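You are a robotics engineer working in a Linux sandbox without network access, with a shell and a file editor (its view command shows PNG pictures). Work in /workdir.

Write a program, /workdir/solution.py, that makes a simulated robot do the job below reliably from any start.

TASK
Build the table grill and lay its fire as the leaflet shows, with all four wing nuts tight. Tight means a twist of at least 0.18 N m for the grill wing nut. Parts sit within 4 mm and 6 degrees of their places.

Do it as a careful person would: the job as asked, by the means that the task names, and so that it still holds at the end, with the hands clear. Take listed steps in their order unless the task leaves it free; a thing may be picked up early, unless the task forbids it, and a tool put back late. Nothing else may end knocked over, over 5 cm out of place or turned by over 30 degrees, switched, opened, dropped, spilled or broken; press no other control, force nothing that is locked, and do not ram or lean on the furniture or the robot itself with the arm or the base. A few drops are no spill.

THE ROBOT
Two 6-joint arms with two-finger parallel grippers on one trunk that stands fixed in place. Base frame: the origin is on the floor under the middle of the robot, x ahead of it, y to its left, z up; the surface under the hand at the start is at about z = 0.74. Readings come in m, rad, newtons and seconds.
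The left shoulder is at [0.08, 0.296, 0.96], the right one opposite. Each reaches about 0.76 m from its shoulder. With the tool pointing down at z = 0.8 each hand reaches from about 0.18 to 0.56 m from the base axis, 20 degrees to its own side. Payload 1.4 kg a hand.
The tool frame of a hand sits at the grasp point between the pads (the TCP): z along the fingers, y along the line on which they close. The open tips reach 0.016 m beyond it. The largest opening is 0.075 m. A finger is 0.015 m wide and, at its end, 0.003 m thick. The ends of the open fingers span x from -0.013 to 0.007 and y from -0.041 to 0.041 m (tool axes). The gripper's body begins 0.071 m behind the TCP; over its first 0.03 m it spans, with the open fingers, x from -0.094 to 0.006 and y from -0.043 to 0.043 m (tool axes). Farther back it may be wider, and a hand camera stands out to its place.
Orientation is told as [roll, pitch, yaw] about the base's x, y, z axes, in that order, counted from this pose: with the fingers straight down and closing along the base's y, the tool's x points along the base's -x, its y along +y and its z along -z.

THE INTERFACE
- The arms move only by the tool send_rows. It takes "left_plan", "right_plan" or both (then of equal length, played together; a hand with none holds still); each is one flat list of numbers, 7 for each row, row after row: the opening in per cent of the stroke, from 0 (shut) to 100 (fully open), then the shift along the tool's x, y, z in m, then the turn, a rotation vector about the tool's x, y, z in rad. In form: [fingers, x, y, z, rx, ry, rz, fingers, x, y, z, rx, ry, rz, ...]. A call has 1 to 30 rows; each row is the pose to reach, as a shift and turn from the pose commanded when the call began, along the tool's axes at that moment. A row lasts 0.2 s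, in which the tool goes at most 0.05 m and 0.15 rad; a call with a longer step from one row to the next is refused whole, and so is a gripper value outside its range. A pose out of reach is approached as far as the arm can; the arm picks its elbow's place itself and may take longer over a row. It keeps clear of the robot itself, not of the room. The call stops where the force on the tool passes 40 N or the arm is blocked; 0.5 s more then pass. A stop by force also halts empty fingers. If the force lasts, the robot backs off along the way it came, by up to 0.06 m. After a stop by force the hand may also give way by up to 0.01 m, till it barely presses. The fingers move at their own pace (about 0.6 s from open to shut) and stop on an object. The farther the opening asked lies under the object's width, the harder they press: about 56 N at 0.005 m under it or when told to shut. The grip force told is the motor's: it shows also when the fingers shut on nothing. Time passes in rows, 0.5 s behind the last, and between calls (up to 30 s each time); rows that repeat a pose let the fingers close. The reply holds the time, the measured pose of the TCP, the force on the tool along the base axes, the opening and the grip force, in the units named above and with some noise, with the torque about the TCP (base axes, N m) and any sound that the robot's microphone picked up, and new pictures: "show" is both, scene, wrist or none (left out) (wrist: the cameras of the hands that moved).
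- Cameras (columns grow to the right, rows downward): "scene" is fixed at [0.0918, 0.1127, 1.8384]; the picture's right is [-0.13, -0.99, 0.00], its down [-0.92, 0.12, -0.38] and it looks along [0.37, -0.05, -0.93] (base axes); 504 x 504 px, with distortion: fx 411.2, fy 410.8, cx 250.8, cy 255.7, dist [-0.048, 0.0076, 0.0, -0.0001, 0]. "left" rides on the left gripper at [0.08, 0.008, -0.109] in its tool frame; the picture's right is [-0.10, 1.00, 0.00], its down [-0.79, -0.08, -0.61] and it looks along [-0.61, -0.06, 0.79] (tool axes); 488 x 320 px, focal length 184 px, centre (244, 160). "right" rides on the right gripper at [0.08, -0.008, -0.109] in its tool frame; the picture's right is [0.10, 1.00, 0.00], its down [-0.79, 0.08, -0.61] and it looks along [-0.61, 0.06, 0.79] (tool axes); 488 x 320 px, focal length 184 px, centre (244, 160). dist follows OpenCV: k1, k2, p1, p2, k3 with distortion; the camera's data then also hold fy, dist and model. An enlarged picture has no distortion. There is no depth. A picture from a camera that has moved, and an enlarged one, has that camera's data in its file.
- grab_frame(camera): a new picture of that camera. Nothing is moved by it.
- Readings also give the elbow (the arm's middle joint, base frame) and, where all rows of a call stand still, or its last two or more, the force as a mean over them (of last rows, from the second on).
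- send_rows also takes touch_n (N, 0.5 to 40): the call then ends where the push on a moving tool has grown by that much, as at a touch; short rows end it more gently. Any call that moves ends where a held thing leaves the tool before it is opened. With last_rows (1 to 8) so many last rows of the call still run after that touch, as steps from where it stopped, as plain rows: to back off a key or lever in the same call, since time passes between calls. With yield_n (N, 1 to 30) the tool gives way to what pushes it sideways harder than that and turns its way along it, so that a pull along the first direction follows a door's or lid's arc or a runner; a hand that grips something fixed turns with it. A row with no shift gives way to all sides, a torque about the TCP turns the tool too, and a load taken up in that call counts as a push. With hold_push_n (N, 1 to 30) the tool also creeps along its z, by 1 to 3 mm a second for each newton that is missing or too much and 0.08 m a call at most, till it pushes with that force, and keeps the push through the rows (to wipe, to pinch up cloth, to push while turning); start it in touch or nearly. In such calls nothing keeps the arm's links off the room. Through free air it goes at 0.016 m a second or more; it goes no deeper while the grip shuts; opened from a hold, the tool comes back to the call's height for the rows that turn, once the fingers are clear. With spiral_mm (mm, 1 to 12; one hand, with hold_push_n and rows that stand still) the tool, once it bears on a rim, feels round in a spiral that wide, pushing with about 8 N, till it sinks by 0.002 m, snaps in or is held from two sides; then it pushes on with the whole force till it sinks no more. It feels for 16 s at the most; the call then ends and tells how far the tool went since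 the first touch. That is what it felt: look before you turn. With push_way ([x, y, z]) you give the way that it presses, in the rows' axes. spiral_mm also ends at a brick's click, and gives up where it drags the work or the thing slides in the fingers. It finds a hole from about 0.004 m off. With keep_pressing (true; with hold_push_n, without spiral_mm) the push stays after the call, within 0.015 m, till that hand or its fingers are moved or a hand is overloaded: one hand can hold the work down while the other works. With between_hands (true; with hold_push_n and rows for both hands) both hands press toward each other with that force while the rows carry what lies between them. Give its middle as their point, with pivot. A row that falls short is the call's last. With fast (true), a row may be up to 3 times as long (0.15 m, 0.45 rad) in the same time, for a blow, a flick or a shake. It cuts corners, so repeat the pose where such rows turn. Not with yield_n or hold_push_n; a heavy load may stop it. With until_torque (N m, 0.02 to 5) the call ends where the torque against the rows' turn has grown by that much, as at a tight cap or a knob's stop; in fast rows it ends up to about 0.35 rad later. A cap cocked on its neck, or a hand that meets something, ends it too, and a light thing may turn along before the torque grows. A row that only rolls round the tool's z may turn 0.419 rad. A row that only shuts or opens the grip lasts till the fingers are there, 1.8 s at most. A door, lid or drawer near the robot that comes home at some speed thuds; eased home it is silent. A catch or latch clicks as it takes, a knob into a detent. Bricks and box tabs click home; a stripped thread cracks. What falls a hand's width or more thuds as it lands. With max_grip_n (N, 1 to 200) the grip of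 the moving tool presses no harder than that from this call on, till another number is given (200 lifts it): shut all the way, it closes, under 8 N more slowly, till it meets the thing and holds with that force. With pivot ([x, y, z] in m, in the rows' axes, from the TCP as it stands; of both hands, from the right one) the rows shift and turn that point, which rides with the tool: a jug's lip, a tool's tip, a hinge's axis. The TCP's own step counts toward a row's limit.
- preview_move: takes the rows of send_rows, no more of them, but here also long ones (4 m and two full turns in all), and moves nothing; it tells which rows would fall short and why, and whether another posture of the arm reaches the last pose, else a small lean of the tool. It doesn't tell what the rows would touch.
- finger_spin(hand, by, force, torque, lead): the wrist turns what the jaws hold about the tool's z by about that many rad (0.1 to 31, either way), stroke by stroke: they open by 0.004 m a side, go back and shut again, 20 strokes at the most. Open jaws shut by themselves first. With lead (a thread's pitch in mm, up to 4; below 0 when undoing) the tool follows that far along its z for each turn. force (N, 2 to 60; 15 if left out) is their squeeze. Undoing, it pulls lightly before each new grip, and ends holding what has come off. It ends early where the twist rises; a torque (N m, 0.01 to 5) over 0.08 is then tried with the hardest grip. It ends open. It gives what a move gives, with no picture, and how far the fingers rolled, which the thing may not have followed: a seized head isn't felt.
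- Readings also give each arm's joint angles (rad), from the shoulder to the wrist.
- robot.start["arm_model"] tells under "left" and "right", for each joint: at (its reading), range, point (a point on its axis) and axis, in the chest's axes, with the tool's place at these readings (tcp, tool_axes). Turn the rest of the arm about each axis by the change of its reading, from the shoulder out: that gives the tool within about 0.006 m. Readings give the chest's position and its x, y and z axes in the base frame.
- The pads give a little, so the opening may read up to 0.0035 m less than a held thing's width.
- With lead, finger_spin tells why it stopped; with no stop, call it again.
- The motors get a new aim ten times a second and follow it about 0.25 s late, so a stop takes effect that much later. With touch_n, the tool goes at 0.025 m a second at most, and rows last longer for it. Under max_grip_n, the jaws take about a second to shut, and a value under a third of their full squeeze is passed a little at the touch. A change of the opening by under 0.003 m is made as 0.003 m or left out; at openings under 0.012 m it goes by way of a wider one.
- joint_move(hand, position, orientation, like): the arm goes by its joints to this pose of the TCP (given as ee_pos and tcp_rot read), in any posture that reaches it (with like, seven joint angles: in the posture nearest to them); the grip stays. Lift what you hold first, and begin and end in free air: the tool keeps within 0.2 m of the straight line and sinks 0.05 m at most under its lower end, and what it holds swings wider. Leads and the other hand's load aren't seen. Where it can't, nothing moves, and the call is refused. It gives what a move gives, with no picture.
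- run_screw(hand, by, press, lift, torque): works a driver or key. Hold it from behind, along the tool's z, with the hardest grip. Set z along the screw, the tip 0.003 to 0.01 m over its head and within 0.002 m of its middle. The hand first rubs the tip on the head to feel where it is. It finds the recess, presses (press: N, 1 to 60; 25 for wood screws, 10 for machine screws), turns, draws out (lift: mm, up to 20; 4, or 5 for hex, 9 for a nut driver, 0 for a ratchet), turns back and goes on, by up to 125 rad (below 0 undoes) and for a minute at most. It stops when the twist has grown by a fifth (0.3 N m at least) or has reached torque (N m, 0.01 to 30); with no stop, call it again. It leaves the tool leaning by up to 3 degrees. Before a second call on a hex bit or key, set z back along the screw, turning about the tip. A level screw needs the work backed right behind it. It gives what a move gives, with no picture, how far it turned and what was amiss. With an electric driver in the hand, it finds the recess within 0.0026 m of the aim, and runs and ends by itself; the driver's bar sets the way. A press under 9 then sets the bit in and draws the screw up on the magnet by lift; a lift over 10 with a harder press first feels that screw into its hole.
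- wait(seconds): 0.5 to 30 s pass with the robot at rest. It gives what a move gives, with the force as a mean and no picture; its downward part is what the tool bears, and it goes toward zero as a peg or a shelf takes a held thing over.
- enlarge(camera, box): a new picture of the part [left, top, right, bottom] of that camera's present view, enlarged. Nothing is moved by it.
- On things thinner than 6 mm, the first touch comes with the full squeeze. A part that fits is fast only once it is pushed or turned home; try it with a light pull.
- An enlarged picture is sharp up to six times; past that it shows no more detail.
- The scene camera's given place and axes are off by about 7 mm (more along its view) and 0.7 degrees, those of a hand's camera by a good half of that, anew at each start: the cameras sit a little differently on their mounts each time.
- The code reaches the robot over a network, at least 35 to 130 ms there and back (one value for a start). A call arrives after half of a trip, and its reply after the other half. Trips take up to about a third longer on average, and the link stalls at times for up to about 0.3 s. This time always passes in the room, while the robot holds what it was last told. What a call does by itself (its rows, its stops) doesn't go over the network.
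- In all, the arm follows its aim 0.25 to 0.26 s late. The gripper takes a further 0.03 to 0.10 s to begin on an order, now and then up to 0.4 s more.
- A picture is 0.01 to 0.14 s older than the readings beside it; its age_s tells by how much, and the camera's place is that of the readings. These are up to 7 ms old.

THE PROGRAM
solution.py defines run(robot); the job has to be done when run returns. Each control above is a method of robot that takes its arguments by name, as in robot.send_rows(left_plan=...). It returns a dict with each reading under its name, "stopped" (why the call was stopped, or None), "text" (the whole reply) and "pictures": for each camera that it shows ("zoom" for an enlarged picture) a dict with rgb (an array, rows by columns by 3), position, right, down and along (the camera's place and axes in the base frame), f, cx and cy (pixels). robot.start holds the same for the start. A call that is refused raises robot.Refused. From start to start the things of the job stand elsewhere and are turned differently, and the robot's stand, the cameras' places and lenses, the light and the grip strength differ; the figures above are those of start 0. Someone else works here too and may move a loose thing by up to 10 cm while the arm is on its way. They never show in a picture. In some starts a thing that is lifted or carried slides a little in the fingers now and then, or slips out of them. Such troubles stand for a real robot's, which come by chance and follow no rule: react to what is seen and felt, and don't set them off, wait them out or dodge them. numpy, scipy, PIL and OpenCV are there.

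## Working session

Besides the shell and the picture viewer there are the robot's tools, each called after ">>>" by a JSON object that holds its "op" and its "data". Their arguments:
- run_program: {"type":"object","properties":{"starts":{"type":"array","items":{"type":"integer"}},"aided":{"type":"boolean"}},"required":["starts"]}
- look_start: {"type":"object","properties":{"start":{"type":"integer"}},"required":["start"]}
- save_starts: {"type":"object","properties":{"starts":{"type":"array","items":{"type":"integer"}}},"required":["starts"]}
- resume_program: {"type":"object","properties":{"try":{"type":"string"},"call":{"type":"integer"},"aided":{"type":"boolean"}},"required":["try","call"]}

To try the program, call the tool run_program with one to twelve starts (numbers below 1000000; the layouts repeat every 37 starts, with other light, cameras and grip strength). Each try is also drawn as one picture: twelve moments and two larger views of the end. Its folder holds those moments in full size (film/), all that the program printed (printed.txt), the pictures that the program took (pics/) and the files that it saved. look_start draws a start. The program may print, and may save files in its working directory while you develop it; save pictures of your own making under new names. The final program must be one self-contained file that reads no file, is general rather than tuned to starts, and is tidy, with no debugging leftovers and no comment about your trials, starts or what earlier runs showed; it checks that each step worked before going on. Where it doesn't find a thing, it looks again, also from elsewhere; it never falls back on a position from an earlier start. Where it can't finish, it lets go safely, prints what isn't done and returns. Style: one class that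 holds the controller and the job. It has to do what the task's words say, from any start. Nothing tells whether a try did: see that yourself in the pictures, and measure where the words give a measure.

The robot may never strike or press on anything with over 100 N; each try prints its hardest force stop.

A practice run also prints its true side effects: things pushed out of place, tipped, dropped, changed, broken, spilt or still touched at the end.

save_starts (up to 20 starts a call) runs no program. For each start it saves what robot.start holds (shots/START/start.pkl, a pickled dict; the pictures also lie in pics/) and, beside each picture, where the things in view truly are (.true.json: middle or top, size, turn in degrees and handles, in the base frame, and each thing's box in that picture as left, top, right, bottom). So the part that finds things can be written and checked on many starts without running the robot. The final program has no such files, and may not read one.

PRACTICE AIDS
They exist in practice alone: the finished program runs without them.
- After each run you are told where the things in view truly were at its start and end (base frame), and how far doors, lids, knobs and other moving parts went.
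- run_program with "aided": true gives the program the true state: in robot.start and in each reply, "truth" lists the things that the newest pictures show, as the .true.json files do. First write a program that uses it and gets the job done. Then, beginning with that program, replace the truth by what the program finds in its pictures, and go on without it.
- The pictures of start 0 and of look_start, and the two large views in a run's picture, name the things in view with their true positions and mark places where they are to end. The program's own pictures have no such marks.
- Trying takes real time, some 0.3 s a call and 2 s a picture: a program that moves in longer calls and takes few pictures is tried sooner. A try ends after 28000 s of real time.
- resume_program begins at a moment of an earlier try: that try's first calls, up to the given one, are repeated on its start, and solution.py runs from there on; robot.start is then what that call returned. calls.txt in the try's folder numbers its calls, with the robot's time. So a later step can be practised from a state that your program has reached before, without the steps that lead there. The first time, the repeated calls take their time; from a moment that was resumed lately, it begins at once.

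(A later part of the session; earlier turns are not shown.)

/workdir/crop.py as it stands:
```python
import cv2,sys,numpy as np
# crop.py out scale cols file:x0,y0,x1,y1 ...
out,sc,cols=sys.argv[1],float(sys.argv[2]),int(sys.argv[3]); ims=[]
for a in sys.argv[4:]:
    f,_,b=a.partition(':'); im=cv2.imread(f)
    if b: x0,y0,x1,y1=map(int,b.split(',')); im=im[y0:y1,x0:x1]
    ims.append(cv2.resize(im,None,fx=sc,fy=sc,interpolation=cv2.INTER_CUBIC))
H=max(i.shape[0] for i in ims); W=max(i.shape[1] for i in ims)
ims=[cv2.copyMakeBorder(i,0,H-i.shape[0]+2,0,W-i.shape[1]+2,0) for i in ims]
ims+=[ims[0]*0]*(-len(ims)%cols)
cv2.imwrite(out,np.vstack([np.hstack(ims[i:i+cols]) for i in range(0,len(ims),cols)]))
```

```bash
cd /workdir && cat src/7_plan.py; cat E.sh; cat src/dev_x8.py src/dev_show.py; cat ld.py
```

```text
    # ------------------------------------------------------------ planning

    def loose(self, name):
        return [part for part in self.all(name) if part.seat is None]

    def due(self, name):
        """The loose parts of a kind that may be taken next; any that lie on the grill come first."""
        back, size = inv(self.plate.place), self.plate.body.high[:2]
        loose = self.loose(name)
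        return [part for part in loose if (abs(apply(back, self.corners(part)))[:, :2] < size).all(1).any()] or loose

    def seats(self, name):
        """The free seats of a kind of part as poses on the foot plate, each in all the turns that will do."""
        base = self.all("bowl")[0].seat @ flat(0, 0, -0.026) if name == "shield" else np.eye(4)
        taken = [part.seat for part in self.all(name) if part.seat is not None]
        spots = [base @ pose(np.array(spot) * MM) for spot in KINDS[name].seats]
        spots = [spot for spot in spots if all(norm((spot - other)[:3, 3]) > 0.01 for other in taken)]
        if name == "bowl" and spots:  # its pockets go to the back unless the arms can hardly work there
            back, front = sorted(turns_of("plate", spots[0]), key=lambda spot: -(self.plate.place @ spot)[0, 1])
            spots = [back if self.shield_cost(back) < self.shield_cost(front) + 4 else front]
        return [turns_of(name, spot) for spot in spots]

    def guides(self, name, seat):
        """The parts that decide where exactly a seat is."""
        if name in ("bowl", "handle", "nut"):
            reach = 0.2 if name == "bowl" else 0.06
            return [leg for leg in self.all("leg") if norm((leg.seat - seat)[:2, 3]) < reach]
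        return self.all({"pan": "", "leg": "", "log": "grate", "lighter": "grate"}.get(name, "bowl"))

    def goal(self, name, seat):
        """A seat's pose in the room."""
        guides, shift = self.guides(name, seat), np.eye(4)
        if name in ("bowl", "handle", "nut"):
            due, found = [np.array([apply(getattr(leg, field), STUD_TIP) for leg in guides]) * (1, 1, 0)
                          for field in ("seat", "place")]
            arms = due - due.mean(0)
            yaw = np.cross(arms, found - found.mean(0))[:, 2].sum() / max((arms ** 2).sum(), 1e-9)
            shift = flat(*found.mean(0), yaw) @ pose(-due.mean(0))
        elif guides:
            shift = guides[0].place @ inv(guides[0].seat)
        return self.where(self.plate) @ shift @ seat

    def strain(self, arm, tools, lift):
        """What it costs to work at these tool poses; infinite if they, or the poses above, are out of reach."""
        room = np.minimum(leeway(self.posture(arm, tools)), leeway(self.posture(arm, raised(tools, lift))))
        sight = PAD - arm.mount[:3, 3]
        tilt, slant = [np.arccos((-tools[..., 2, :3] @ way).clip(-1, 1)) for way in (UP, sight / norm(sight))]
        cost = (tilt / 0.6) ** 2 + 4 * (slant - 0.7).clip(0) ** 2 + 5 * (0.25 - room).clip(0)
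        return np.where((room > 0.035) & (tilt < 1.15), cost, np.inf)

    @staticmethod
    def best_opening(tool, width, cloud, lift):
        """The most room that the open hand has on its way down to a pose, and the opening that gives it."""
        choices = []
        for opening in np.minimum(width + np.array([0.02, 0.013, 0.008]), STROKE):
            room = 0.006
            for height in np.linspace(0, lift, 4):
                if room > 0:
                    room = min(room, hand_clearance(raised(tool, height), opening, cloud, far=0.006))
            choices.append((room, opening))
            if room > 0.0055:
                break
        return max(choices)

    def plan(self, part, goals, lift, start=None, limit=np.inf, checks=150, known=None, others=None):
        """The cheapest way to take a part and bring it to one of these poses with one grip, if there is one."""
        start = self.where(part) if start is None else start
        grips = grips_of(part.kind, bool(start[2, 2] < 0.95))
        downward = np.maximum(grips[0][:, :, 2] @ start[2], grips[1][:, :, 2] @ goals[0][2]) < -0.4
        takes, holds, widths, costs = [column[downward] for column in grips]
        picks, places = start @ takes, np.array(goals)[:, None] @ holds
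        totals = np.array([costs + self.distrust(arm, picks) + self.strain(arm, picks, HOVER)
                           + self.distrust(arm, places) + 1.5 * self.strain(arm, places, lift) for arm in self.arms])
        others = self.cloud(part) if others is None else others
        best, known = None, {} if known is None else known
        checks += len(known)

        def room(tool, width, at, height):
            key = tuple(np.r_[tool.ravel(), width].round(4))
            if key not in known:
                near = others[norm(others - tool[:3, 3]) < 0.26]
                known[key] = self.best_opening(tool, width, np.vstack([near, apply(at, part.body.cloud)]), height)
            return known[key]

        for index in np.argsort(totals, axis=None):
            side, goal, grip = np.unravel_index(index, totals.shape)
            cost = totals[side, goal, grip]
            if cost >= limit or len(known) > checks:
                break
            first, opening = room(picks[grip], widths[grip], start, HOVER)
            if first > 0.001:
                second, release = room(places[goal, grip], widths[grip], goals[goal], lift)
                cost += 300 * ((0.005 - np.array([first, second])).clip(0)).sum()
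                if second > 0.001 and cost < limit:
                    limit, best = cost, Bag(arm=self.arms[side], part=part, goal=goal, take=takes[grip], cost=cost,
                                            hold=holds[grip], width=widths[grip], opening=opening, release=release)
        return best

    def foreseen(self, part):
        """Points on the things besides a part, and on the grill as it will stand."""
        grill = [apply(self.where(self.plate) @ pose(np.array(seat) * MM), KINDS[name].body.cloud)
                 for name in ("leg", "bowl", "handle", "nut") for seat in KINDS[name].seats]
        return np.vstack([self.cloud(part), *grill])

    def distrust(self, arm, tools):
        """The cost of these tool poses for being like the ones that have led to trouble."""
        return sum(np.exp(-((tools - tool) ** 2 * (5, 5, 5, 1000)).sum((-1, -2)))
                   for other, tool in self.tried if other is arm)

    def shield_cost(self, seat):
        """What it costs to bring the wind shield to the pockets of a bowl on this seat."""
        goal = self.goal("bowl", seat) @ pose(np.subtract(KINDS["shield"].seats[0], KINDS["bowl"].seats[0]) * MM)
        plans = [self.plan(part, turns_of("shield", goal), 0.04) for part in self.all("shield")]
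        return sum(plan.cost if plan else 99 for plan in plans)

    def plan_step(self, name):
        """The plan for the hardest of a kind's free seats, with the part that suits it best."""
        plans = []
        for seats in self.seats(name):
            goals, best = [self.goal(name, seat) for seat in seats], None
            for part in self.due(name):
                best = self.plan(part, goals, KINDS[name].lead * MM + 0.02, limit=best.cost if best else np.inf) or best
            if best:
                best.seat = seats[best.goal]
                plans.append(best)
        return max(plans, key=lambda plan: plan.cost, default=None)

    def free_spots(self, part):
        """Upright poses for a part with room round them, the handiest first. The grate may lie across the bowl."""
        if part.kind == "grate":
            yield from (self.where(self.all("bowl")[0]) @ flat(x, 0, 0.045, PI / 2) for x in (0, 0.025, -0.025))
        points = np.mgrid[0.24:0.56:0.02, -0.4:0.5:0.02].reshape(2, -1).T
        inside = np.minimum(points - np.min(self.sites, 0), np.max(self.sites, 0) - points).min(1)
        points = points[inside > 0.3 * part.body.high[0]]
        cloud, used = self.cloud(part), []
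        for point in points[np.argsort(norm((points - (0.34, 0)) * (1.5, 1)))]:
            if all(norm(point - other) > 0.05 for other in used):
                near = cloud[norm(cloud[:, :2] - point) < 0.18] * (1, 1, 0) + (0, 0, TABLE + 0.002)
                for yaw in np.arange(0, KINDS[part.kind].period - 0.01, PI / 6):
                    spot = flat(*point, TABLE, yaw)
                    if (abs(apply(inv(spot), near))[:, :2] - part.body.high[:2]).max(1).min(initial=1) > 0.02:
                        used.append(point)
                        yield spot

    def plan_relay(self, name, direct):
        """The plan to set a part down from where it goes home much better than by the direct plan, if there is one."""
        seats = turns_of(name, direct.seat) if direct else sum(self.seats(name), [])
        goals = [self.goal(name, seat) for seat in seats]
        best, limit = None, direct.cost - 1.5 if direct else np.inf
        for part in self.due(name) if limit > 0.5 and name != "shield" else ():
            known = {}
            self.plan(part, [self.where(part)], 0, checks=400, known=known)
            free = any(room > 0.001 for room, _ in known.values()) or self.where(part)[2, 2] < 0.9
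            for spot in islice(self.free_spots(part), 72 if free else 0):
                spots = turns_of(name, spot)
                first = len(known) < 800 and self.plan(part, spots, 0.025, None, limit / 0.3, 30, known)
                rest = first and limit - 0.3 * first.cost
                second = first and self.plan(part, goals, KINDS[name].lead * MM + 0.02, spot, rest, 30, known)
                if second:
                    best, limit = first, second.cost + 0.3 * first.cost - 0.3
                    best.spot, best.rest = spots[first.goal], np.eye(4)
        return best

    def plan_turn(self, part):
        """The plan to set a fallen part down so that it tips upright or else lies handier for that, if there is one.

        A nut goes on a handle, since the hand can lean farther up there.
        """
        rest = max(rests_of(part.kind), key=lambda rest: rest[2, :3] @ self.where(part)[2, :3])
        if rest[2, 2] > 0.95 or not self.plan(part, [self.where(part)], 0):
            return None
        lean, known = leaning(part.body, rest), {}
        points = [apply(self.where(handle), handle.body.high * UP) for handle in self.all("handle") if part.kind == "nut"]
        points += list(dict.fromkeys(tuple(spot[:3, 3]) for spot in self.free_spots(part)))[:25]
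        spots = np.array([[flat(*point, yaw) for yaw in np.arange(12) * PI / 6] for point in points])
        for end, frames in product((lean, rest), spots):
            goals = (np.vstack(spots[:2]) if part.kind == "nut" else frames) @ lean
            if end is rest:
                frames = [frame for frame in frames if self.plan(part, goals, 0.025, frame @ rest, 17, 30, known)]
            plan = len(frames) and self.plan(part, frames @ end, 0.025, None, 18, 60, known)
            if plan:
                plan.spot, plan.rest = frames[plan.goal], end
                return plan
        return None

    def face_up(self, part):
        """Of the faces that a fallen part may as well stand on, settle on that to which it is turned most easily."""
        goals = [flat(*part.place[:2, 3], TABLE, yaw) for yaw in np.arange(12) * PI / 6]
        plans = [self.plan(part, goals, 0.025, part.place @ roll, checks=40) for roll in KINDS[part.kind].rolls]
        roll = KINDS[part.kind].rolls[np.argmin([plan.cost if plan else np.inf for plan in plans])]
        self.lay(part, part.place @ roll)

    @staticmethod
    def topples(part, way):
        """Whether a part is a handle on its edge, which falls flat when its top is drawn this way."""
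        return part.kind == "handle" and abs(part.place[:3, 2] @ way) > 0.96

    def shifts(self, part, way):
        """Ever longer shifts of a part with their costs, if any makes it easier to grip, nearer or more free."""
        others = self.cloud(part, *self.all("trunk")) * (1, 1, 0) + (0, 0, TABLE + 0.003)
        fixed = self.cloud(*(thing for thing in self.things if thing.kind in ORDER and not thing.parent))
        shifts, rooms, costs = np.outer(np.arange(9) * 0.01, way), [], []
        for shift in shifts:
            moved = pose(shift) @ part.place
            if costs and clearance(part.body, apply(inv(moved), fixed)) < 0.003:
                break
            rooms.append(max(clearance(part.body, apply(inv(moved), others)), 0))
            bumps = sum(room < min(rooms[0], 0.002) for room in rooms)
            remote = max(self.distance(moved[:3, 3]) - 0.44, 0) + 3 * max(0.25 - moved[0, 3], 0)
            grip = self.plan(part, [moved], 0, moved, 14, 40)
            costs.append(40 * (remote - rooms[-1]) + 4 * norm(shift) + 0.8 * bumps + (grip.cost if grip else 14) / 2)
        if self.topples(part, way) and len(costs) > 3:
            costs[3] -= 10
        costs = np.where(np.less(costs, costs[0] - 0.3), costs, np.inf)
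        return list(zip(costs, shifts)) if costs.min() < np.inf else []

    def hooks(self, part, way):
        """Arms and tool poses from which the shut fingers draw a part a way, with their costs and how they ride up.

        Steep fingers behind a square upper edge on the part's middle line are best; pressing on its top is worst.
        """
        start, choices = self.where(part), []
        points = apply(start, part.body.cloud)
        tops = points[points[:, 2] > points[:, 2].max() - 0.001]
        gaps, behind, solid = [-depth_in(part.body.planes, apply(inv(start), probes - 0.002 * UP))
                               for probes in (tops - HOOK * way, tops - 0.014 * way, [tops.mean(0)])]
        free = (np.minimum(gaps, behind) > 0.0045) & (not self.topples(part, way))
        tips = tops[free] - HOOK * way
        tips = np.array([tops.mean(0), *(tips[norm(tips - tip) < 0.009].mean(0) for tip in tips[::4])])
        hooked = np.arange(len(tips)) > 0
        tolls = (np.r_[3 if solid < 0.009 else np.inf, 500 * (HOOK - gaps[free][::4])]
                 + 2 * abs(np.cross(tips - points.mean(0), way)[:, 2]) / part.body.high[:2].max())
        for arm, lean, roll in product(self.arms, np.arange(12) * 0.1, np.arange(8) * PI / 4):
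            for heading in np.arctan2(*(start - arm.foot)[1::-1, 3]), PI:
                turn = pointing(heading, lean, roll)
                tools = np.tile(turn, (len(tips), 1, 1))
                tools[:, :3, 3] += tips - np.outer(hooked, way) * ((apply(turn, FINGER_ENDS) @ way).max() - 0.002)
                room = np.minimum(leeway(self.posture(arm, tools)), leeway(self.posture(arm, raised(tools, 0.03))))
                rides = np.where(hooked, riding(turn, way), 1)
                costs = tolls + 2 * rides ** 2 + lean ** 2 + 3 * (0.25 - room).clip(0) + self.distrust(arm, tools)
                reached = sorted(np.flatnonzero((room > 0.035) & (costs < np.inf)), key=costs.item)
                choices += [(costs[i], arm, tools[i], rides[i]) for i in {*reached[:4:3], *reached[-1:]}]
        return sorted(choices, key=lambda choice: choice[0])

    def plan_drag(self, part):
        """The arm, the tool's pose at a part (in its frame) and the shift with which to draw it to a handier place."""
        others, best = self.cloud(part), Bag(cost=np.inf)
        others = others[norm(others - self.where(part)[:3, 3]) < 0.35]
        for way in np.c_[ring(1.0), np.zeros(16)]:
            shifts = self.shifts(part, way)
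            for toll, arm, tool, ride in self.hooks(part, way) if shifts else ():
                low = raised(tool, -HOOK * (1 - ride))
                for cost, shift in shifts if toll + min(cost for cost, _ in shifts) < best.cost else ():
                    moved = pose(shift * 1.1) @ low if shift.any() else raised(tool, 0.03)
                    if leeway(self.posture(arm, moved)) < 0.03 or hand_clearance(moved, 0, others, far=0.003) < 0.002:
                        break
                    if toll + cost < best.cost:
                        best = Bag(cost=toll + cost, arm=arm, part=part, take=inv(part.place) @ tool, shift=shift,
                                   opening=0, press=ride * min(4 + 170 * part.body.high[:2].min(), 12))
        return best if best.cost < np.inf else None
#!/bin/bash
# E.sh RUN a b : events between calls
awk -v a=$2 -v b=$3 '$1+0>=a && $1+0<=b' runs/$1/log.txt | grep -E "${P:-TROUBLE|FORGET|ADOPT|DRAG|dragged|STOP|failed|LEFT|LETFALL|PLAN|RELAY|RESULT}" | sed -E "s/  */ /g; s/\[ /[/g; s/RuntimeError//; s/'//g; s/ [0-9]+s / /; s/([0-9]{2,})\.[0-9]? ?\]/\1]/g; s/([0-9]{2,})\.[0-9]? /\1 /g; s/yaws.*lean/L/; s/shift_on, //" | cut -c1-${W:-130} | head -${N:-30}
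def body(d):
    d.nt=0; d.log('LEFT',d.build()); d.finish()
def run(robot): dev_run(robot,body,7200)
def show(d,plan):
    T=d.where(plan.part)@plan.take; U=(d.goal(plan.part.kind,plan.seat) if hasattr(plan,'seat') else getattr(plan,'spot',plan.part.place))@plan.hold
    d.log('PLAN',plan.part.name,plan.arm.name,'cost %.1f'%plan.cost,'seat',plan.seat[:2,3]*1000 if hasattr(plan,'seat') else 'table','pad',apply(plan.hold,PAD)*1000,'tilt %.0f'%np.degrees(np.arcsin(-T[2,0])),'yaws %.0f %.0f'%(np.degrees(yaw_of(T@DOWN)),np.degrees(yaw_of(U@DOWN))),'%.0f %.0f'%(plan.opening*1000,plan.release*1000),'lean %.2f'%rotvec(inv(plan.hold)@plan.take)[0],'from',d.where(plan.part)[:2,3]*1000)
def off(d,plan,tag): d.log('  ',tag,d.offset(plan.arm,plan.seat)*1000,'F',d.robot.last[plan.arm.name+'_contact_force'])
import sys,pickle; sys.path.insert(0,'/workdir')
import importlib, numpy as np, subprocess
subprocess.run(['python3','/workdir/mk.py'],capture_output=True)
import lib
from lib import *
np.set_printoptions(precision=1,suppress=True,linewidth=200)
def load(run,n):
    st,n,start=pickle.load(open(f'/workdir/runs/{run}/ck/{n}.pkl','rb'))
    g=GrillBuilder.__new__(GrillBuilder); g.__dict__.update(st); g.robot=Bag(start=start)
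    for f in g.frames:
        if hasattr(f,'kind'): f.body=KINDS[f.kind].body
    return g
import json,functools
@functools.cache
def zooms(run):
    import os
    p=sorted(int(f.split('_')[0]) for f in os.listdir(f'/workdir/runs/{run}/pics') if f.endswith('zoom.json'))
    return dict(zip((int(l.split()[0]) for l in open(f'/workdir/runs/{run}/calls.txt') if 'enlarge' in l),p))
def tile(run,n):
    b=f'/workdir/runs/{run}/pics/%03d_zoom'%zooms(run)[n]; t=json.load(open(b+'.json')); t['rgb']=cv2.imread(b+'.png')[...,::-1]; return t
def view_at(g,run,n,arm):
    import os
    ts=[tile(run,n)]
    while n-1 in zooms(run) and not os.path.exists(f'/workdir/runs/{run}/o/%04d.jpg'%(n-1)) and len(ts)<12: n-=1; ts.insert(0,tile(run,n))
    v=lib.view_of(ts); v.camera=arm.camera if arm else g.scene
    if arm: g.note_posture(arm,v.told@inv(arm.mount))
    return v
def overlay(view,fits,path):
    im=(255*(np.clip(view.rgb,0,255)/255.)**.7).astype(np.uint8)[...,::-1].copy()
    for f in fits:
        for p,w in zip(project(view,apply(f.T,f.points)),f.fits):
            cv2.circle(im,tuple((p*16).round().astype(int).tolist()),8,(0,255,0) if w>.3 else (255,0,255),-1,cv2.LINE_AA,4)
    cv2.imwrite(path,im)
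```

```bash
cd /workdir && cat src/dev_base.py | head -140; N=40 W=170 ./E.sh 059_start5 1100 2200
```

```text
# ---- dev only
import pickle, time, signal, os, sys, traceback, json
np.set_printoptions(precision=1, suppress=True, linewidth=200)
class Tap:
    def __init__(s, robot): s.r=robot; s.start=robot.start; s.Refused=robot.Refused; s.n=0; s.t=0; s.f=open('calls.log','w'); s.last=robot.start; s.true={}
    def __getattr__(s, name):
        def f(**k):
            r=getattr(s.r,name)(**k); s.n+=1; s.t=r.get('time',s.t)
            tr=r.get('truth')
            if tr:
                tr=tr['things'] if isinstance(tr,dict) else tr
                for n in {t['name'] for t in tr}: s.true[n]=[t for t in tr if t['name']==n]
            if name!='enlarge':
                s.last=r
                extra={a:(len(b)//7 if a.endswith('plan') else b) for a,b in k.items() if a not in('position','orientation')}
                keep=[l for l in r['text'].split('\n') if not l.startswith(('left_','right_','chest','time'))]
                h='left' if 'left_plan' in k or k.get('hand')=='left' else 'right'
                print(s.n,s.t,name,extra,r['stopped'],r[h+'_contact_force'],r[h+'_ft_torque'],r[h+'_grip_width'],r[h+'_grip_force'],keep,file=s.f,flush=True)
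            return r
        return f
def overlay(view,fits,path):
    im=(255*(np.clip(view.rgb,0,255)/255.)**.7).astype(np.uint8)[...,::-1].copy()
    for f in fits:
        for p,w in zip(project(view,apply(f.T,f.points)),f.fits):
            cv2.circle(im,tuple((p*16).round().astype(int).tolist()),8,(0,255,0) if w>.3 else (255,0,255),-1,cv2.LINE_AA,4)
    cv2.imwrite(path,im,[cv2.IMWRITE_JPEG_QUALITY,88])
class Dev(GrillBuilder):
    def __init__(s, robot, resume=None):
        tap=Tap(robot); s.t0=time.time(); s.logf=open('log.txt','w'); os.makedirs('o',exist_ok=True); os.makedirs('ck',exist_ok=True)
        if resume:
            st,n,start=pickle.load(open(resume,'rb')); s.__dict__.update(st); tap.n=n; tap.start=start; s.robot=tap
            for t in s.things: t.body=KINDS[t.kind].body
            for a in s.arms: a.__dict__.setdefault('friction',FRICTION)
            [s.__dict__.setdefault(k,[]) for k in('clues','tried','phantoms')]; s.clues=[c for c in s.clues if isinstance(c,tuple)]; s.prepared=1; s.__dict__.setdefault('drags',0); s.nt=0
            if not s.__dict__.get('sites'): s.sites=[s.where(t)[:2,3] for t in s.things if t.kind!='trunk']
            for f in s.frames:
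                if hasattr(f,'kind'): f.body=KINDS[f.kind].body
            s.reply=robot.start
        else: super().__init__(tap)
    def log(s,*a): print('%d %.0fs'%(s.robot.n,s.robot.t),*a,file=s.logf,flush=True)
    def checkpoint(s,tag):
        st={k:v for k,v in s.__dict__.items() if k not in('robot','logf','t0','reply') and not callable(v)}
        fs=[f for f in s.frames if hasattr(f,'kind')]
        for t in fs: t.body=None
        pickle.dump((st,s.robot.n,s.robot.start),open(f'ck/{s.robot.n}.pkl','wb'))
        for t in fs: t.body=KINDS[t.kind].body
        s.log('== CHECKPOINT',tag,'real %.0f cpu %.0f'%(time.time()-s.t0,time.process_time()))
    def picture(s,*a,**k):
        v=super().picture(*a,**k); v.n=s.robot.n; v.shown=[]; return v
    def measure(s,view,frame,*a,**k):
        f=super().measure(view,frame,*a,**k); view.shown.append(f); overlay(view,view.shown,'o/%04d.jpg'%view.n)
        s.log('   see',frame.name,'%.2f'%f.score,len(f.points),f.step*1000,'m%.1f'%norm(f.moved)); return f
    def send(s,arm,aims,**k):
        r=super().send(arm,aims,**k)
        if r and 'torque' not in r: s.log('   STOP',r)
        return r
    def anchor(s,arm):
        had=arm.aim is not None; T=s.where(arm.tool); n=s.robot.n; super().anchor(arm); m=(s.where(arm.tool)-T)[:3,3]*1000
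        if n==s.robot.n: s.log('  ANCHOR refused')
        elif had and norm(m)>2: s.log('  anchor moved',m)
    def move(s,arm,tool,*a,**k):
        r=super().move(arm,tool,*a,**k)
        if 'force' in k: s.log('  forced',np.array(k['force']),'z %.1f'%(s.where(arm.tool)[2,3]*1000),'off',(s.where(arm.tool)-tool)[:3,3]*1000,'F',s.reply[arm.name+'_contact_force'],'w %.1f'%(arm.width*1000),s.reply[arm.name+'_grip_force'])
        return r
    def terr(s,part):
        def one(p):
            key={'plate':'foot plate','leg':'grill leg','nut':'wing nut','lighter':'firelighter'}.get(p.kind,p.kind)
            c=[t for n,l in s.robot.true.items() if n.endswith(key) for t in l]
            if not c: return None
            T=s.where(p); e=apply(T,(p.body.low+p.body.high)/2*(0,0,1)); t=min(c,key=lambda t:norm(np.array(t['centre'])-e))
            return np.r_[(e-t['centre'])*1000,np.degrees(wrap(yaw_of(T)-np.radians(t['yaw']),KINDS[p.kind].period))],t['tilt']
        ref=[b for b in s.all('bowl') if b.seat is not None and b is not part]
        a,b=one(part),one(ref[0] if ref else s.plate)
        return '' if a is None or b is None else 'E'+str(a[0]-b[0])+'t%d'%a[1]
    def take(s,plan):
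        show(s,plan); super().take(plan); s.log('  held',unstep(pose(-PAD)@plan.part.place@plan.hold@pose(PAD))*1000,'w%.1f'%(plan.arm.width*1000))
    def lower(s,plan,shift,*a):
        o=super().lower(plan,shift,*a); s.log('  lower',np.array(shift)*1000,'->',o*1000,'F%.0f'%s.reply[plan.arm.name+'_contact_force'][2],s.terr(plan.part)); return o
    def nudge(s,arm,tool,points,upward):
        m=lambda:(apply(s.where(arm.tool),points)-apply(tool,points)).mean(0)*1000
        a=m(); q=arm.joints.q; r=super().nudge(arm,tool,points,upward); s.log('   see nudge',a,'->',m(),(arm.joints.q-q)*1000); return r
    def leave(s,plan):
        super().leave(plan); s.log('RESULT',unstep(inv(plan.seat)@plan.part.place)*1000,s.terr(plan.part))
    def find_wings(s,arm,nut):
        super().find_wings(arm,nut); s.log('   see wings',(nut.place-nut.seat)[:3,3]*1000,'yaw %.0f'%np.degrees(wrap(yaw_of(s.where(nut)),PI)))
    def stroke(s,arm,nut,tilt,first,last):
        w=arm.width; m=(apply(s.where(arm.tool),PAD)-apply(s.where(nut),NUT_GRIP))*1000; r=super().stroke(arm,nut,tilt,first,last)
        s.log('  stroke %s tilt %.1f %.2f>%.2f at %.2f sum %.1f w %.0f T %.2f h %.1f'%(arm.name[0],tilt,first,last,s.hand_yaw(arm,last),nut.turned,w*1000,s.reply[arm.name+'_ft_torque'][2],(nut.place-nut.seat)[2,3]*1000),m,r); return r
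    def set_down(s,arm,spot,rest=np.eye(4)): s.log('RELAY to',spot[:3,3]*1000,'%.0f'%np.degrees(yaw_of(spot)),'up %.2f'%rest[2,2]); return super().set_down(arm,spot,rest)
    def adopt(s,view,name,place,rest,lodged):
        if s.robot.t>30: s.log('ADOPT',name,place[:3,3]*1000,'up %.2f'%place[2,2],'lodged'*int(lodged))
        return super().adopt(view,name,place,rest,lodged)
    def advance(s,name):
        try: r=super().advance(name)
        except Exception as e:
            s.log('TROUBLE',name,repr(e)[:200],[f.name for f in traceback.extract_tb(e.__traceback__)][2:])
            s.nt=getattr(s,'nt',0)+1
            if s.nt>getattr(s,'most',7): raise TimeoutError('too many troubles')
            raise
        s.checkpoint(('DONE ' if r else 'piece ')+name); return r
    def recover(s):
        try: super().recover()
        except Exception as e:
            s.log('TROUBLE in recover',repr(e)[:200],[f.name for f in traceback.extract_tb(e.__traceback__)][2:]); raise
        s.checkpoint('recovered')
    def prepare(s):
        if getattr(s,'prepared',0): return
        super().prepare(); s.prepared=1; s.checkpoint('prepared %s'%s.missing())
    def set_in(s,plan):
        try: super().set_in(plan)
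        except Exception as e: s.log('  set_in failed',repr(e)[:200]); raise
    def forget(s,t,m=True): m and s.log('FORGET',t.name,s.where(t)[:3,3]*1000); super().forget(t,m)
    def scan(s,spot,*a,**k): s.log('  scan',np.array(spot[:2])*1000); super().scan(spot,*a,**k)
    def sitting(s,arm,parts):
        r=super().sitting(arm,parts); s.log('  sitting',[(p.kind,round(p.score,2),p in r) for p in parts]); return r
    def drag(s,plan):
        a=s.where(plan.part); T=a@plan.take
        s.log('DRAG',plan.part.name,plan.arm.name,a[:2,3]*1000,'by',plan.shift[:2]*1000,'at',apply(plan.take,(0.0015,0,.016))*1000,'lean %.0f p %.0f'%(np.degrees(np.arccos(-T[2,2])),plan.press))
        old=list(s.things)
        try: super().drag(plan)
        finally: s.log('  dragged',[((s.where(p)-a)[:2,3]*1000,'%.0f'%np.degrees(wrap(yaw_of(p.place)-yaw_of(a),PI))) for p in s.loose(plan.part.kind) if p not in old])
def dev_run(robot, body, limit, resume=None):
    def boom(*a): raise TimeoutError('watchdog')
    signal.signal(signal.SIGALRM,boom); signal.alarm(limit); cv2.setNumThreads(1)
    if robot.start.get('time',1)>0:
        import glob
        for f in sorted(glob.glob('/workdir/runs/*/log.txt'))[::-1][:60]:
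            for l in open(f):
                w=l.split()
                if not resume and 'CHECKPOINT' in l and abs(float(w[1][:-1])-robot.start['time'])<1.6:
                    ck=os.path.dirname(f)+'/ck/%s.pkl'%w[0]; st=pickle.load(open(ck,'rb'))[0]
                    if all(norm((a.foot@chain(a.joints.q)[0])[:3,3]-robot.start[a.name+'_ee_pos'])<.004 for a in st['arms']): resume=ck
        print(resume); assert resume
    d=Dev(robot,resume)
    try: body(d)
    except Exception: d.log(traceback.format_exc()); print(traceback.format_exc()[-32:])
    d.checkpoint('end')
1291 set_in failed (the nut does not go in)
1473 set_in failed (the nut does not go in)
1473 TROUBLE nut (the nut does not go in) [mount, set_in, set_in, enter]
1474 RELAY to [480 300 740] -105 up 1.00
1481 PLAN nut 20 left cost 0.8 seat [-100 55] pad [0. 0. 12] tilt 0 L 0.00 from [480 299]
1486 FORGET nut 20 [480 299 740]
1486 TROUBLE nut (the nut is not where it was) [mount, take, take, approach]
1494 ADOPT nut [480 301 740] up 1.00 
1500 ADOPT nut [480 302 740] up 1.00 
1500 PLAN nut 43 left cost 0.9 seat [-100 55] pad [0. 0. 8.] tilt -0 L 0.00 from [480 302]
1530 RESULT [-0.9 0.5 5.9 -3.2 -1.2 -6.4] 
1618 PLAN nut 33 left cost 13 seat table pad [15 0. 16] tilt -38 L -0.46 from [165 261]
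1619 STOP out of reach
1619 TROUBLE nut (the left arm was stopped on its way: out of reach) [take, take, approach, travel]
1622 PLAN nut 33 left cost 14 seat table pad [15 0. 16] tilt -38 L -0.46 from [165 261]
1623 STOP out of reach
1623 TROUBLE nut (the left arm was stopped on its way: out of reach) [take, take, approach, travel]
1626 PLAN nut 33 left cost 15 seat table pad [15 0. 16] tilt -38 L -0.46 from [165 261]
1627 STOP out of reach
1627 TROUBLE nut (the left arm was stopped on its way: out of reach) [take, take, approach, travel]
1630 PLAN nut 33 left cost 16 seat table pad [15 0. 16] tilt -38 L -0.46 from [165 261]
1631 STOP out of reach
1631 TROUBLE nut (the left arm was stopped on its way: out of reach) [take, take, approach, travel]
1634 PLAN nut 33 left cost 17 seat table pad [15 0. 16] tilt -38 L -0.46 from [165 261]
1635 STOP out of reach
1635 TROUBLE nut (the left arm was stopped on its way: out of reach) [take, take, approach, travel]
1638 PLAN nut 33 left cost 18 seat table pad [15 0. 16] tilt -38 L -0.46 from [165 261]
1639 STOP out of reach
1639 TROUBLE nut (the left arm was stopped on its way: out of reach) [take, take, approach, travel]
```

```bash
cd /workdir && P='PLAN|lower|held|failed|RESULT' N=50 W=130 ./E.sh 059_start5 900 1300; grep -E "^(1619|1623) " runs/059_start5/calls.log | cut -c1-700; cat t57.py
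```

```text
945 PLAN nut 31 left cost 0.6 seat [100 -55] pad [0. 0. 8.] tilt -0 L 0.00 from [334 207]
959 held [-0. 0. 0.4 4.9 5.5 -5. ] w14.9
976 lower [0. 0. 2.] -> [0.3 0.5 9.5 -4.2 -5.4 0.5] F4 
985 lower [-0.2 -0.3 2. ] -> [-0.5 -0.4 5.8 -8.1 -7. -2.4] F4 
989 RESULT [-0.7 -0.6 6. -2.3 -1.8 2.9] 
1093 PLAN nut 20 left cost 0.6 seat [-100 55] pad [0. 0. 8.] tilt 0 L 0.00 from [296 547]
1105 held [-0.5 0. 0.3 0. -1. 0. ] w14.0
1129 lower [0. 0. 2.] -> [0.3 -1.4 12 18 259 -134] F7 
1145 lower [-0.2 0.8 3.9] -> [0.2 -0.4 15 2.2 12 9.1] F8 
1160 lower [-0.4 1.1 6. ] -> [0.8 -0.1 15 0.4 -4. -3.7] F8 
1180 lower [-0.8 1. 6. ] -> [0.4 0.6 15 -2.9 -2.8 -3.8] F8 
1199 lower [-0.9 0.9 6. ] -> [1.1 -0.4 19 -11 -21 0. ] F7 
1219 lower [-2. 1.1 6. ] -> [1.7 -0.9 18 -3.4 -11 -2.6] F13 
1229 lower [-2.5 1.3 6. ] -> [1.3 -1.1 18 -9.1 -17 -1.9] F13 
1249 lower [-3. 2.5 6. ] -> [-0.5 0.4 18 -10 -11 -2.9] F11 
1269 lower [-3. 1.8 6. ] -> [0.6 0.1 19 -6.2 -24 -8.9] F9 
1291 lower [-2.7 1.9 6. ] -> [-0.2 2.4 11 -5. -11 14] F5 
1291 set_in failed (the nut does not go in)
1619 1516.3 send_rows {'left_plan': 10} None [-1.5, -0.6, 3.3] [0.06, 0.09, -0.02] 0.0238 0.1 ["left hand out of reach, approached as far as the arm can: row 8 (row 8: the arm would meet the robot's body; short by 0.006 m and 0.0 rad)", "left joints allow a turn about the tool's z of: [0.349, -0.175]"]
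1623 1543.0 send_rows {'left_plan': 4} None [-0.1, -0.1, 1.2] [0.13, 0.09, -0.01] 0.0238 0.0 ["left hand out of reach, approached as far as the arm can: row 4 (row 4: the arm would meet the robot's body; short by 0.014 m and 0.0 rad)", "left joints allow a turn about the tool's z of: [0.349, 0.0]"]
from ld import *
import time
g=load('058_start5',914); nut=g.loose('nut')[0]; g.tried=[]
for yaw in (51,0,30,70,90):
  nut.place=flat(*nut.place[:3,3],np.radians(yaw)); t=time.time()
  p=g.plan_step('nut'); r=g.plan_relay('nut',p)
  for x in (p,r):
    if x:
        T=nut.place@x.take; print(yaw,'%.1f'%x.cost,apply(x.hold,PAD)*1000,'yaw %.0f tilt %.0f'%(np.degrees(yaw_of(T@DOWN)),np.degrees(np.arcsin(-T[2,0]))),'room %.1f'%(hand_clearance(T,x.opening,g.cloud(nut))*1000),'%.1f'%(hand_clearance(raised(T,.1),x.opening,g.cloud(nut)+UP*.1)*1000),x.opening,'%.0fs'%(time.time()-t))
    else: print(yaw,None)
```

```bash
cd /workdir && ls runs/059_start5/o | awk -F. '$1>=1100 && $1<=1150' | tr '\n' ' '; awk '$1+0>=1094 && $1+0<=1146' runs/059_start5/log.txt | grep -v nudge | sed -E "s/  */ /g" | cut -c1-110 | head -50; python3 crop.py /tmp/a.png 1 3 $(for n in 1105 1129 1145; do echo runs/059_start5/o/$n.jpg; done)
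```

```text
1100.jpg 1102.jpg 1105.jpg 1111.jpg 1116.jpg 1121.jpg 1129.jpg 1134.jpg 1140.jpg 1145.jpg 1150.jpg 1096 1114s see nut 20 0.59 127 [-0.8 -2.4 0.2 -3.2 0.7 13.6] m1.1
1098 1115s see nut 20 0.56 155 [ 0.8 -0. 0.8 -0.4 1.3 1.2] m0.6
1100 1116s see nut 20 0.55 192 [ 0.2 -0.7 0.7 -1.6 1.7 -1. ] m1.0
1102 1118s see nut 20 0.54 195 [ 0.2 -0.2 0.5 1. 0.2 -2.1] m0.6
1105 1120s see nut 20 0.38 151 [ -0.1 -0.1 0.2 -5.8 -15.4 -19.5] m0.8
1105 1120s see nut 20 0.49 127 [ -2. 0.3 2.3 -62.9 -26.6 -184. ] m3.3
1105 1120s held [-0.5 0. 0.3 0. -1. 0. ] w14.0
1111 1125s see nut 20 0.49 88 [-0.4 0. 0.1 5.1 29.7 -2.3] m0.5
1111 1125s see plate 10 0.69 1539 [ 1.1 -1.5 0.6 -1.3 3.9 -1.6] m2.2
1111 1125s see leg 26 0.00 0 [0. 0. 0. 0. 0. 0.] m0.0
1116 1127s see nut 20 0.50 88 [ -0.3 -0.1 0.1 6.7 13.2 -10.5] m0.6
1116 1127s see plate 10 0.69 1487 [ 0.2 0.2 -0.5 -1.1 0.2 0.1] m1.0
1116 1127s see leg 26 0.00 0 [0. 0. 0. 0. 0. 0.] m0.0
1121 1128s see nut 20 0.45 89 [-0. -0. 0. -0.6 -4.6 -0.3] m0.2
1121 1128s see plate 10 0.67 1475 [-0.2 0.5 0.1 -0.7 0.3 2. ] m1.2
1121 1128s see leg 26 0.00 0 [0. 0. 0. 0. 0. 0.] m0.0
1129 1132s see nut 20 0.45 89 [-0.1 0.1 -0. -0.7 -2.6 -2.4] m0.3
1129 1132s see nut 20 0.55 86 [ 0.3 -0.1 0.2 -18.4 -4.6 -13.7] m0.4
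1129 1132s see plate 10 0.66 1384 [-0. -0. -0.4 -2.2 -0. 2.7] m1.1
1129 1132s see leg 26 0.00 0 [0. 0. 0. 0. 0. 0.] m0.0
1129 1132s lower [0. 0. 2.] -> [ 0.3 -1.4 12.9 18.9 259.3 -134.7] F7 
1134 1136s see nut 20 0.53 87 [ 0.2 -0.1 0.2 -5.3 -0.5 -1.9] m0.2
1134 1136s see plate 10 0.69 1105 [ 0.9 -0.7 -0.6 1.4 0.6 -2.6] m1.1
1134 1136s see leg 26 0.00 0 [0. 0. 0. 0. 0. 0.] m0.0
1140 1138s see nut 20 0.53 86 [ 0.1 -0.1 0. -5.6 -1.1 -2.6] m0.2
1140 1138s see plate 10 0.70 1110 [-0.1 0.2 -0. 0.7 -0.5 1.4] m0.7
1140 1138s see leg 26 0.00 0 [0. 0. 0. 0. 0. 0.] m0.0
1145 1140s see nut 20 0.61 82 [ 0.5 -0. 0.4 -7.4 -16.3 9.1] m0.3
1145 1140s see plate 10 0.68 1101 [-0.8 0. -0.9 -0.8 1.4 2.4] m1.6
1145 1140s see leg 26 0.00 0 [0. 0. 0. 0. 0. 0.] m0.0
1145 1140s lower [-0.2 0.8 3.9] -> [ 0.2 -0.4 15.3 2.2 12.1 9.1] F8 
```

View /tmp/a.png

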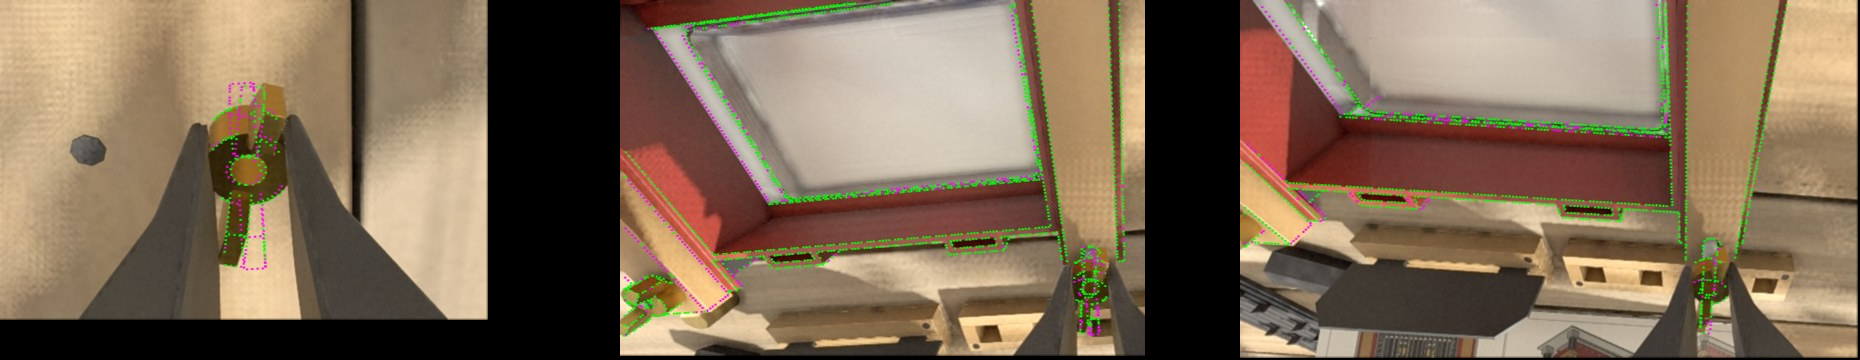

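```bash
cd /workdir && cat src/6_find.py
```

```text
    # ------------------------------------------------------------ finding the things

    def all(self, name):
        return [thing for thing in self.things if thing.kind == name]

    def missing(self):
        """How many things of each kind are not known at present, the big ones first."""
        names = "plate, leaflet, bowl, rack, grate, pan, shield stand, leg stand, handle, log, nut, lighter".split(", ")
        names += [KINDS[stand].load[0] for stand in ("leg stand", "shield stand") if self.all(stand)]
        counts = {name: len(getattr(KINDS[name], "seats", [0])) - len(self.all(name)) for name in names}
        return {name: count for name, count in counts.items() if count > 0}

    def forget(self, thing, mistaken=True):
        """Give up a thing, to look for it first where it was thought to be, and warily if that was mistaken."""
        stand = thing.parent in self.all(f"{thing.kind} stand") and thing.parent
        if stand and len(self.group(stand)) > len(self.all(thing.kind)):
            thing = stand
        if mistaken and thing.parent is None:
            self.phantoms.append(thing)
        self.clues.insert(0, (thing.kind, self.where(thing)[:2, 3]))
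        self.things = [other for other in self.things if other is not thing and other.parent is not thing]
        for arm in self.arms:
            if arm.held is thing:
                arm.held, arm.bias = None, arm.empty_bias

    def distance(self, point):
        """How far a point is from the nearer arm's foot."""
        return min(norm(point[:2] - arm.foot[:2, 3]) for arm in self.arms)

    def stock(self, stand, view=None):
        """Enter missing parts in the empty places of their stand; with a view, only those that it shows there."""
        name, _, spots = KINDS[stand.kind].load
        for spot in np.array(spots) * MM:
            if name in self.missing() and all(norm(part.place[:3, 3] - spot) > 0.01 for part in self.group(stand)[1:]):
                part = self.add_thing(name, stand, pose(spot), spread_of((0.6, 0.6, 0.2), (10, 10, 20)))
                if view and self.measure(view, part, least=0.6, wide=True).score < 0.6:
                    self.things.remove(part)

    def adopt(self, view, name, place, rest, lodged):
        """Enter a thing that a view shows at this place, with its load if it is a stand."""
        thing, upright = self.add_thing(name, None, place, 1.5 * LODGED), place @ inv(rest)
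        if not lodged:
            self.lay(thing, flat(*upright[:2, 3], TABLE, yaw_of(upright)) @ rest, 12)
        if KINDS[name].load:
            self.stock(thing)
        self.measure(view, thing, least=0.2)
        self.sites.append(upright[:2, 3])
        if name == "plate":
            self.plate = thing

    def gather(self, view, names, least, area=WORK_AREA, fallen=False, levels=(0,)):
        """Enter those missing things of these kinds that a view shows; with fallen, however they lie."""
        for name in [name for name in self.missing() if name in names]:
            for stand in self.all(f"{name} stand"):
                self.stock(stand, view)
            eye, screens, found = self.where(view.camera), self.screens(view.camera), []
            phantoms, count = [old.place for old in self.phantoms if old.kind == name], self.missing().get(name, 0)
            for rest, level in product(rests_of(name) if fallen and name in ORDER else [np.eye(4)], levels):
                for merit, place in recognise(view, eye, name, screens, area, rest, 2 * count + 4, level):
                    errors = sum(norm((old - place)[:2, 3]) + abs(old - place)[2, 2] / 20 < 0.025 for old in phantoms)
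                    found.append((merit - 0.12 * min(errors, 2), place, rest))
            for merit, place, rest in sorted(found, key=lambda find: 0.1 * (find[2][2, 2] < 0.99) - find[0]):
                if merit > least and name in self.missing() and self.possible(name, place, any(levels)):
                    if merit * exposure(view, name, inv(eye) @ place, self.screens(view.camera)) > least:
                        self.adopt(view, name, place, rest, any(levels))

    def possible(self, name, place, lodged):
        """Whether a kind of thing can be at a place: within reach, in no other thing and, if lodged, on one."""
        body = KINDS[name].body
        points = apply(place, np.r_[body.cloud, body.inner])
        gap = min(clearance(body, apply(inv(place), self.cloud())),
                  *(clearance(thing.body, apply(inv(self.where(thing)), points)) for thing in self.things
                    if thing.kind != f"{name} stand"))
        near = self.distance(place[:3, 3]) < 0.7 + body.high[:2].max()
        return near and -0.006 < gap < (0.006 if lodged else np.inf)

    def survey(self, names, fallen=False):
        """Look for things with the scene camera."""
        self.park(*self.arms)
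        lens = self.robot.start["pictures"]["scene"]
        corners = np.vstack([block(*WORK_AREA.T, (TABLE, TABLE + 0.05)), (0.85, 0, 1.0)])
        self.gather(self.picture_of(self.scene, corners, zoom=2.9 * 411 / lens["f"]), names, 0.55, fallen=fallen)

    def viewpoints(self, arm, target, distance):
        """Tool poses from which the hand's camera sees a point past the fingers, with their costs, the best first."""
        heading = np.arctan2(*(target - arm.foot[:3, 3])[1::-1])
        sighted = arm.mount[:3, 3] + distance * np.array([-0.29, 0, 0.957])
        tools = np.array([tool_pose(target, heading + yaw, tilt) @ pose(-sighted)
                          for yaw in np.arange(-1.75, 1.8, 0.25) for tilt in np.arange(-0.3, 0.8, 0.15)])
        room = leeway(self.posture(arm, tools))
        slant = np.arccos((((tools @ arm.mount)[:, 2, 3] - target[2]) / distance).clip(-1, 1))
        costs = slant ** 2 + 3 * (0.25 - room).clip(0)
        cloud = self.hazards(arm)
        load = arm.held and (arm.held.body, arm.held.place)
        return ((costs[i], tools[i]) for i in np.argsort(costs)[:120]
                if room[i] > 0.05 and hand_clearance(tools[i], STROKE, cloud, load, 0.04) > 0.03)

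    def visit(self, target, distance):
        """Bring the free hand's camera that is best placed for it over a point. Gives its arm, if one gets there."""
        choices = [(*found, arm) for arm in self.arms if not arm.held
                   for found in islice(self.viewpoints(arm, target, distance), 1)]
        if not choices:
            return None
        _, tool, arm = min(choices, key=lambda choice: choice[0])
        self.open_to(arm, STROKE)
        self.travel(arm, tool)
        return arm

    def scan(self, spot, names=(), least=0.6, fallen=False, levels=(0,)):
        """Check the things round a spot of the table with a hand's camera, and look for missing ones there."""
        arm = self.visit(np.r_[spot[:2], TABLE], 0.32)
        if not arm:
            return
        view, lost = self.picture(arm.camera, ((0, 0), (488, 300)), 1.9), []
        near = [thing for thing in self.things if thing.parent is None and thing.kind not in ("trunk", "leaflet")
                and norm(thing.place[:2, 3] - spot[:2]) < 0.2]
        for thing in near:
            fit = self.measure(view, thing, least=0.55, wide=True)
            shown = exposure(view, thing.kind, fit.T, self.screens(view.camera, self.group(thing)))
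            if fit.score < 0.42 and shown == 1:
                lost.append(thing.kind)
                if thing is not self.plate:
                    self.forget(thing)
        self.gather(view, set(names) & {"leaflet"}, least)
        area = np.clip(spot[:2] + np.array([[-1], [1]]) * (0.14 if any(levels) else 0.22), *WORK_AREA)
        self.gather(view, [*names, *lost], least, area, fallen, levels)
        if "plate" in lost:
            self.find_plate()

    def confirm(self, part, least, levels):
        """Find a part that was seen from afar anew from near by, where it shows better how it lies."""
        arm = self.visit(part.place[:3, 3], 0.21)
        if arm:
            view = self.picture_of(arm.camera, self.corners(part), 0.07, zoom=2.9)
            self.things.remove(part)
            count = len(self.things)
            self.gather(view, [part.kind], least, part.place[:2, 3] + np.array([[-0.06], [0.06]]), True, levels)
            if len(self.things) == count:
                self.phantoms.append(part)

    def search(self, names, fallen=False, sweeps=1):
        """Look for the missing things of these kinds: where they were, from above, on other things, then all over."""
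        def scan(spots, least, levels=(0,)):
            for spot in spots:
                known = list(self.things)
                wanted = [name for name in self.missing() if name in names and (name in ORDER or not any(levels))]
                if wanted and spot is None:
                    self.survey(wanted, fallen)
                elif wanted:
                    self.scan(spot, wanted, least, fallen, levels)
                for part in [thing for thing in self.things if thing not in known]:
                    if fallen and part.kind in ORDER and not part.parent and part.body.high[0] < 0.03:
                        self.confirm(part, least - 0.1, levels)

        def nearest(spots):
            return sorted(spots, key=lambda spot: sum(norm(spot - clue) for clue in clues))

        clues = [spot for name, spot in self.clues if name in names][:2]
        scan(clues and [*clues, None], 0.6)
        big = [thing for thing in self.things[1:] if fallen and not thing.parent and 0.06 < thing.body.high[0] < 0.13]
        for least, shift in [(0.6, np.zeros(2)), (0.47, np.array([0.05, 0.1]))][:sweeps]:
            spots = nearest([*clues, *SWEEP] + shift)
            scan(spots[:4], least)
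            scan(nearest(thing.place[:2, 3] + shift / 3 for thing in big)[:3], least + 0.05, LEVELS)
            scan(spots[4:], least)
        self.clues = [(name, spot) for name, spot in self.clues if name in self.missing()]

    def find_plate(self):
        """Find the foot plate again, with all that stands on it, after it has been shifted."""
        place = self.where(self.plate)
        arm = self.visit(place[:3, 3], 0.32)
        view = self.picture_of(arm.camera if arm else self.scene, self.corners(self.plate), 0.12)
        screens = self.screens(view.camera, self.group(self.plate))
        area = place[:2, 3] + np.array([[-0.13], [0.13]])
        spots = [spot for _, spot in recognise(view, self.where(view.camera), "plate", screens, area)]
        for spot in [*spots, place]:
            yaw = yaw_of(place) + wrap(yaw_of(spot) - yaw_of(place), PI)
            self.lay(self.plate, flat(*spot[:2, 3], TABLE, yaw), 5)
            if self.measure(view, self.plate, least=0.55).score > 0.55:
                return
        raise RuntimeError("the foot plate is not found again")

    def calibrate(self, arm):
        """Learn where the fingers are in the camera's view, then the arm's errors from views of the foot plate."""
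        self.travel(arm, tool_pose((0.3, 0.33 * arm.side, 0.89), 0, -0.25))
        for opening in (STROKE, 0.025, 0.05):
            self.set_fingers(arm, opening)
            view = self.picture(arm.camera, ((164, 105), (324, 210)), 3)
            view.faint = 0.14
            self.measure(view, arm.tool, list(zip(FINGER_TIPS, finger_places(arm.width))), 0.3)
        done = []
        for distance in (0.30, 0.25, 0.22):
            tools = [tool for _, tool in islice(self.viewpoints(arm, self.where(self.plate)[:3, 3], distance), 40)]
            if tools:
                done.append(max(tools, key=lambda tool: min([norm(rotvec(inv(tool) @ t)) for t in done], default=0)))
                self.travel(arm, done[-1])
                if self.look(arm.camera, self.plate, margin=0.05 / len(done)).score < SEEN:
                    self.find_plate()

    def best_of(self, view, thing, places, spread):
        """Measure a thing from that one of these places from which it fits a view best; if none does, it stays."""
        before, fits = (thing.place, self.cov.copy()), []
        self.doubt(thing, spread)
        for thing.place in places:
            fits.append(self.fit(view, thing, [(thing.body, np.eye(4))], self.screens(view.camera, [thing])))
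        most = max(len(fit.points) for fit in fits)
        thing.place = places[np.argmax([fit.score * min(len(fit.points), 0.5 * most) for fit in fits])]
        fit = self.measure(view, thing)
        if fit.score < SEEN:
            thing.place, self.cov = before
        return fit
```

```bash
cd /workdir && grep -l preview src/dev_*.py *.py; cat src/dev_x13.py; ls runs/059_start5/film | head -20; grep CHECKPOINT runs/059_start5/log.txt | tail -9 | cut -c1-60
```

```text
src/dev_x13.py
src/dev_x4.py
def body(d):
    rng=np.random.default_rng(int(d.robot.start['left_ee_pos'][0]*1e4)); out=[]; t0=time.time()
    for arm in d.arms:
        d.travel(arm,tool_pose((0.36,0.2*arm.side,0.95)))
        q0=arm.aim; back=inv(chain(q0)[0]); n=0
        for k in range(40000):
            if n>=450 or time.time()-t0>700: break
            T=pose((0.33,rng.uniform(-.2,.45)*arm.side,rng.uniform(.745,.86)))@pointing(rng.uniform(-PI,PI),rng.uniform(0,1)**1.5*.9,rng.uniform(-PI,PI))
            Ts=np.array([pose((-.02*i,0,0))@T for i in range(12)]); qs=joints_for(inv(arm.foot)@Ts)
            ok=leeway(qs)>.02; m=len(ok) if ok.all() else int(np.argmin(ok))
            if m<8: continue
            path=[*np.linspace(q0,qs[0],15)[1:],*qs[1:m]]
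            rows=[(100,*unstep(back@chain(q)[0])) for q in path]
            if k%2: rows=[(0,*r[1:]) for r in rows]
            try: txt=d.robot.r.preview_move(**{arm.name+'_plan':np.ravel(rows).tolist()})['text']
            except d.robot.Refused as e: txt='REFUSED '+str(e)
            out.append((arm.side,arm.foot,np.array(path),rows[0][0],txt)); n+=1
    pickle.dump(out,open('prev.pkl','wb'))
def run(robot): dev_run(robot,body,900)
00_0s.png
01_53s.png
02_94s.png
03_154s.png
04_255s.png
05_395s.png
06_543s.png
07_759s.png
08_988s.png
09_1220s.png
10_1426s.png
11_1650s.png
1500 1318s == CHECKPOINT recovered real 1787 cpu 186
1530 1351s == CHECKPOINT piece nut real 1818 cpu 189
1618 1492s == CHECKPOINT piece nut real 2021 cpu 192
1622 1519s == CHECKPOINT recovered real 2057 cpu 214
1626 1546s == CHECKPOINT recovered real 2091 cpu 236
1630 1573s == CHECKPOINT recovered real 2125 cpu 259
1634 1600s == CHECKPOINT recovered real 2159 cpu 281
1638 1626s == CHECKPOINT recovered real 2194 cpu 304
1639 1650s == CHECKPOINT end real 2227 cpu 327
```

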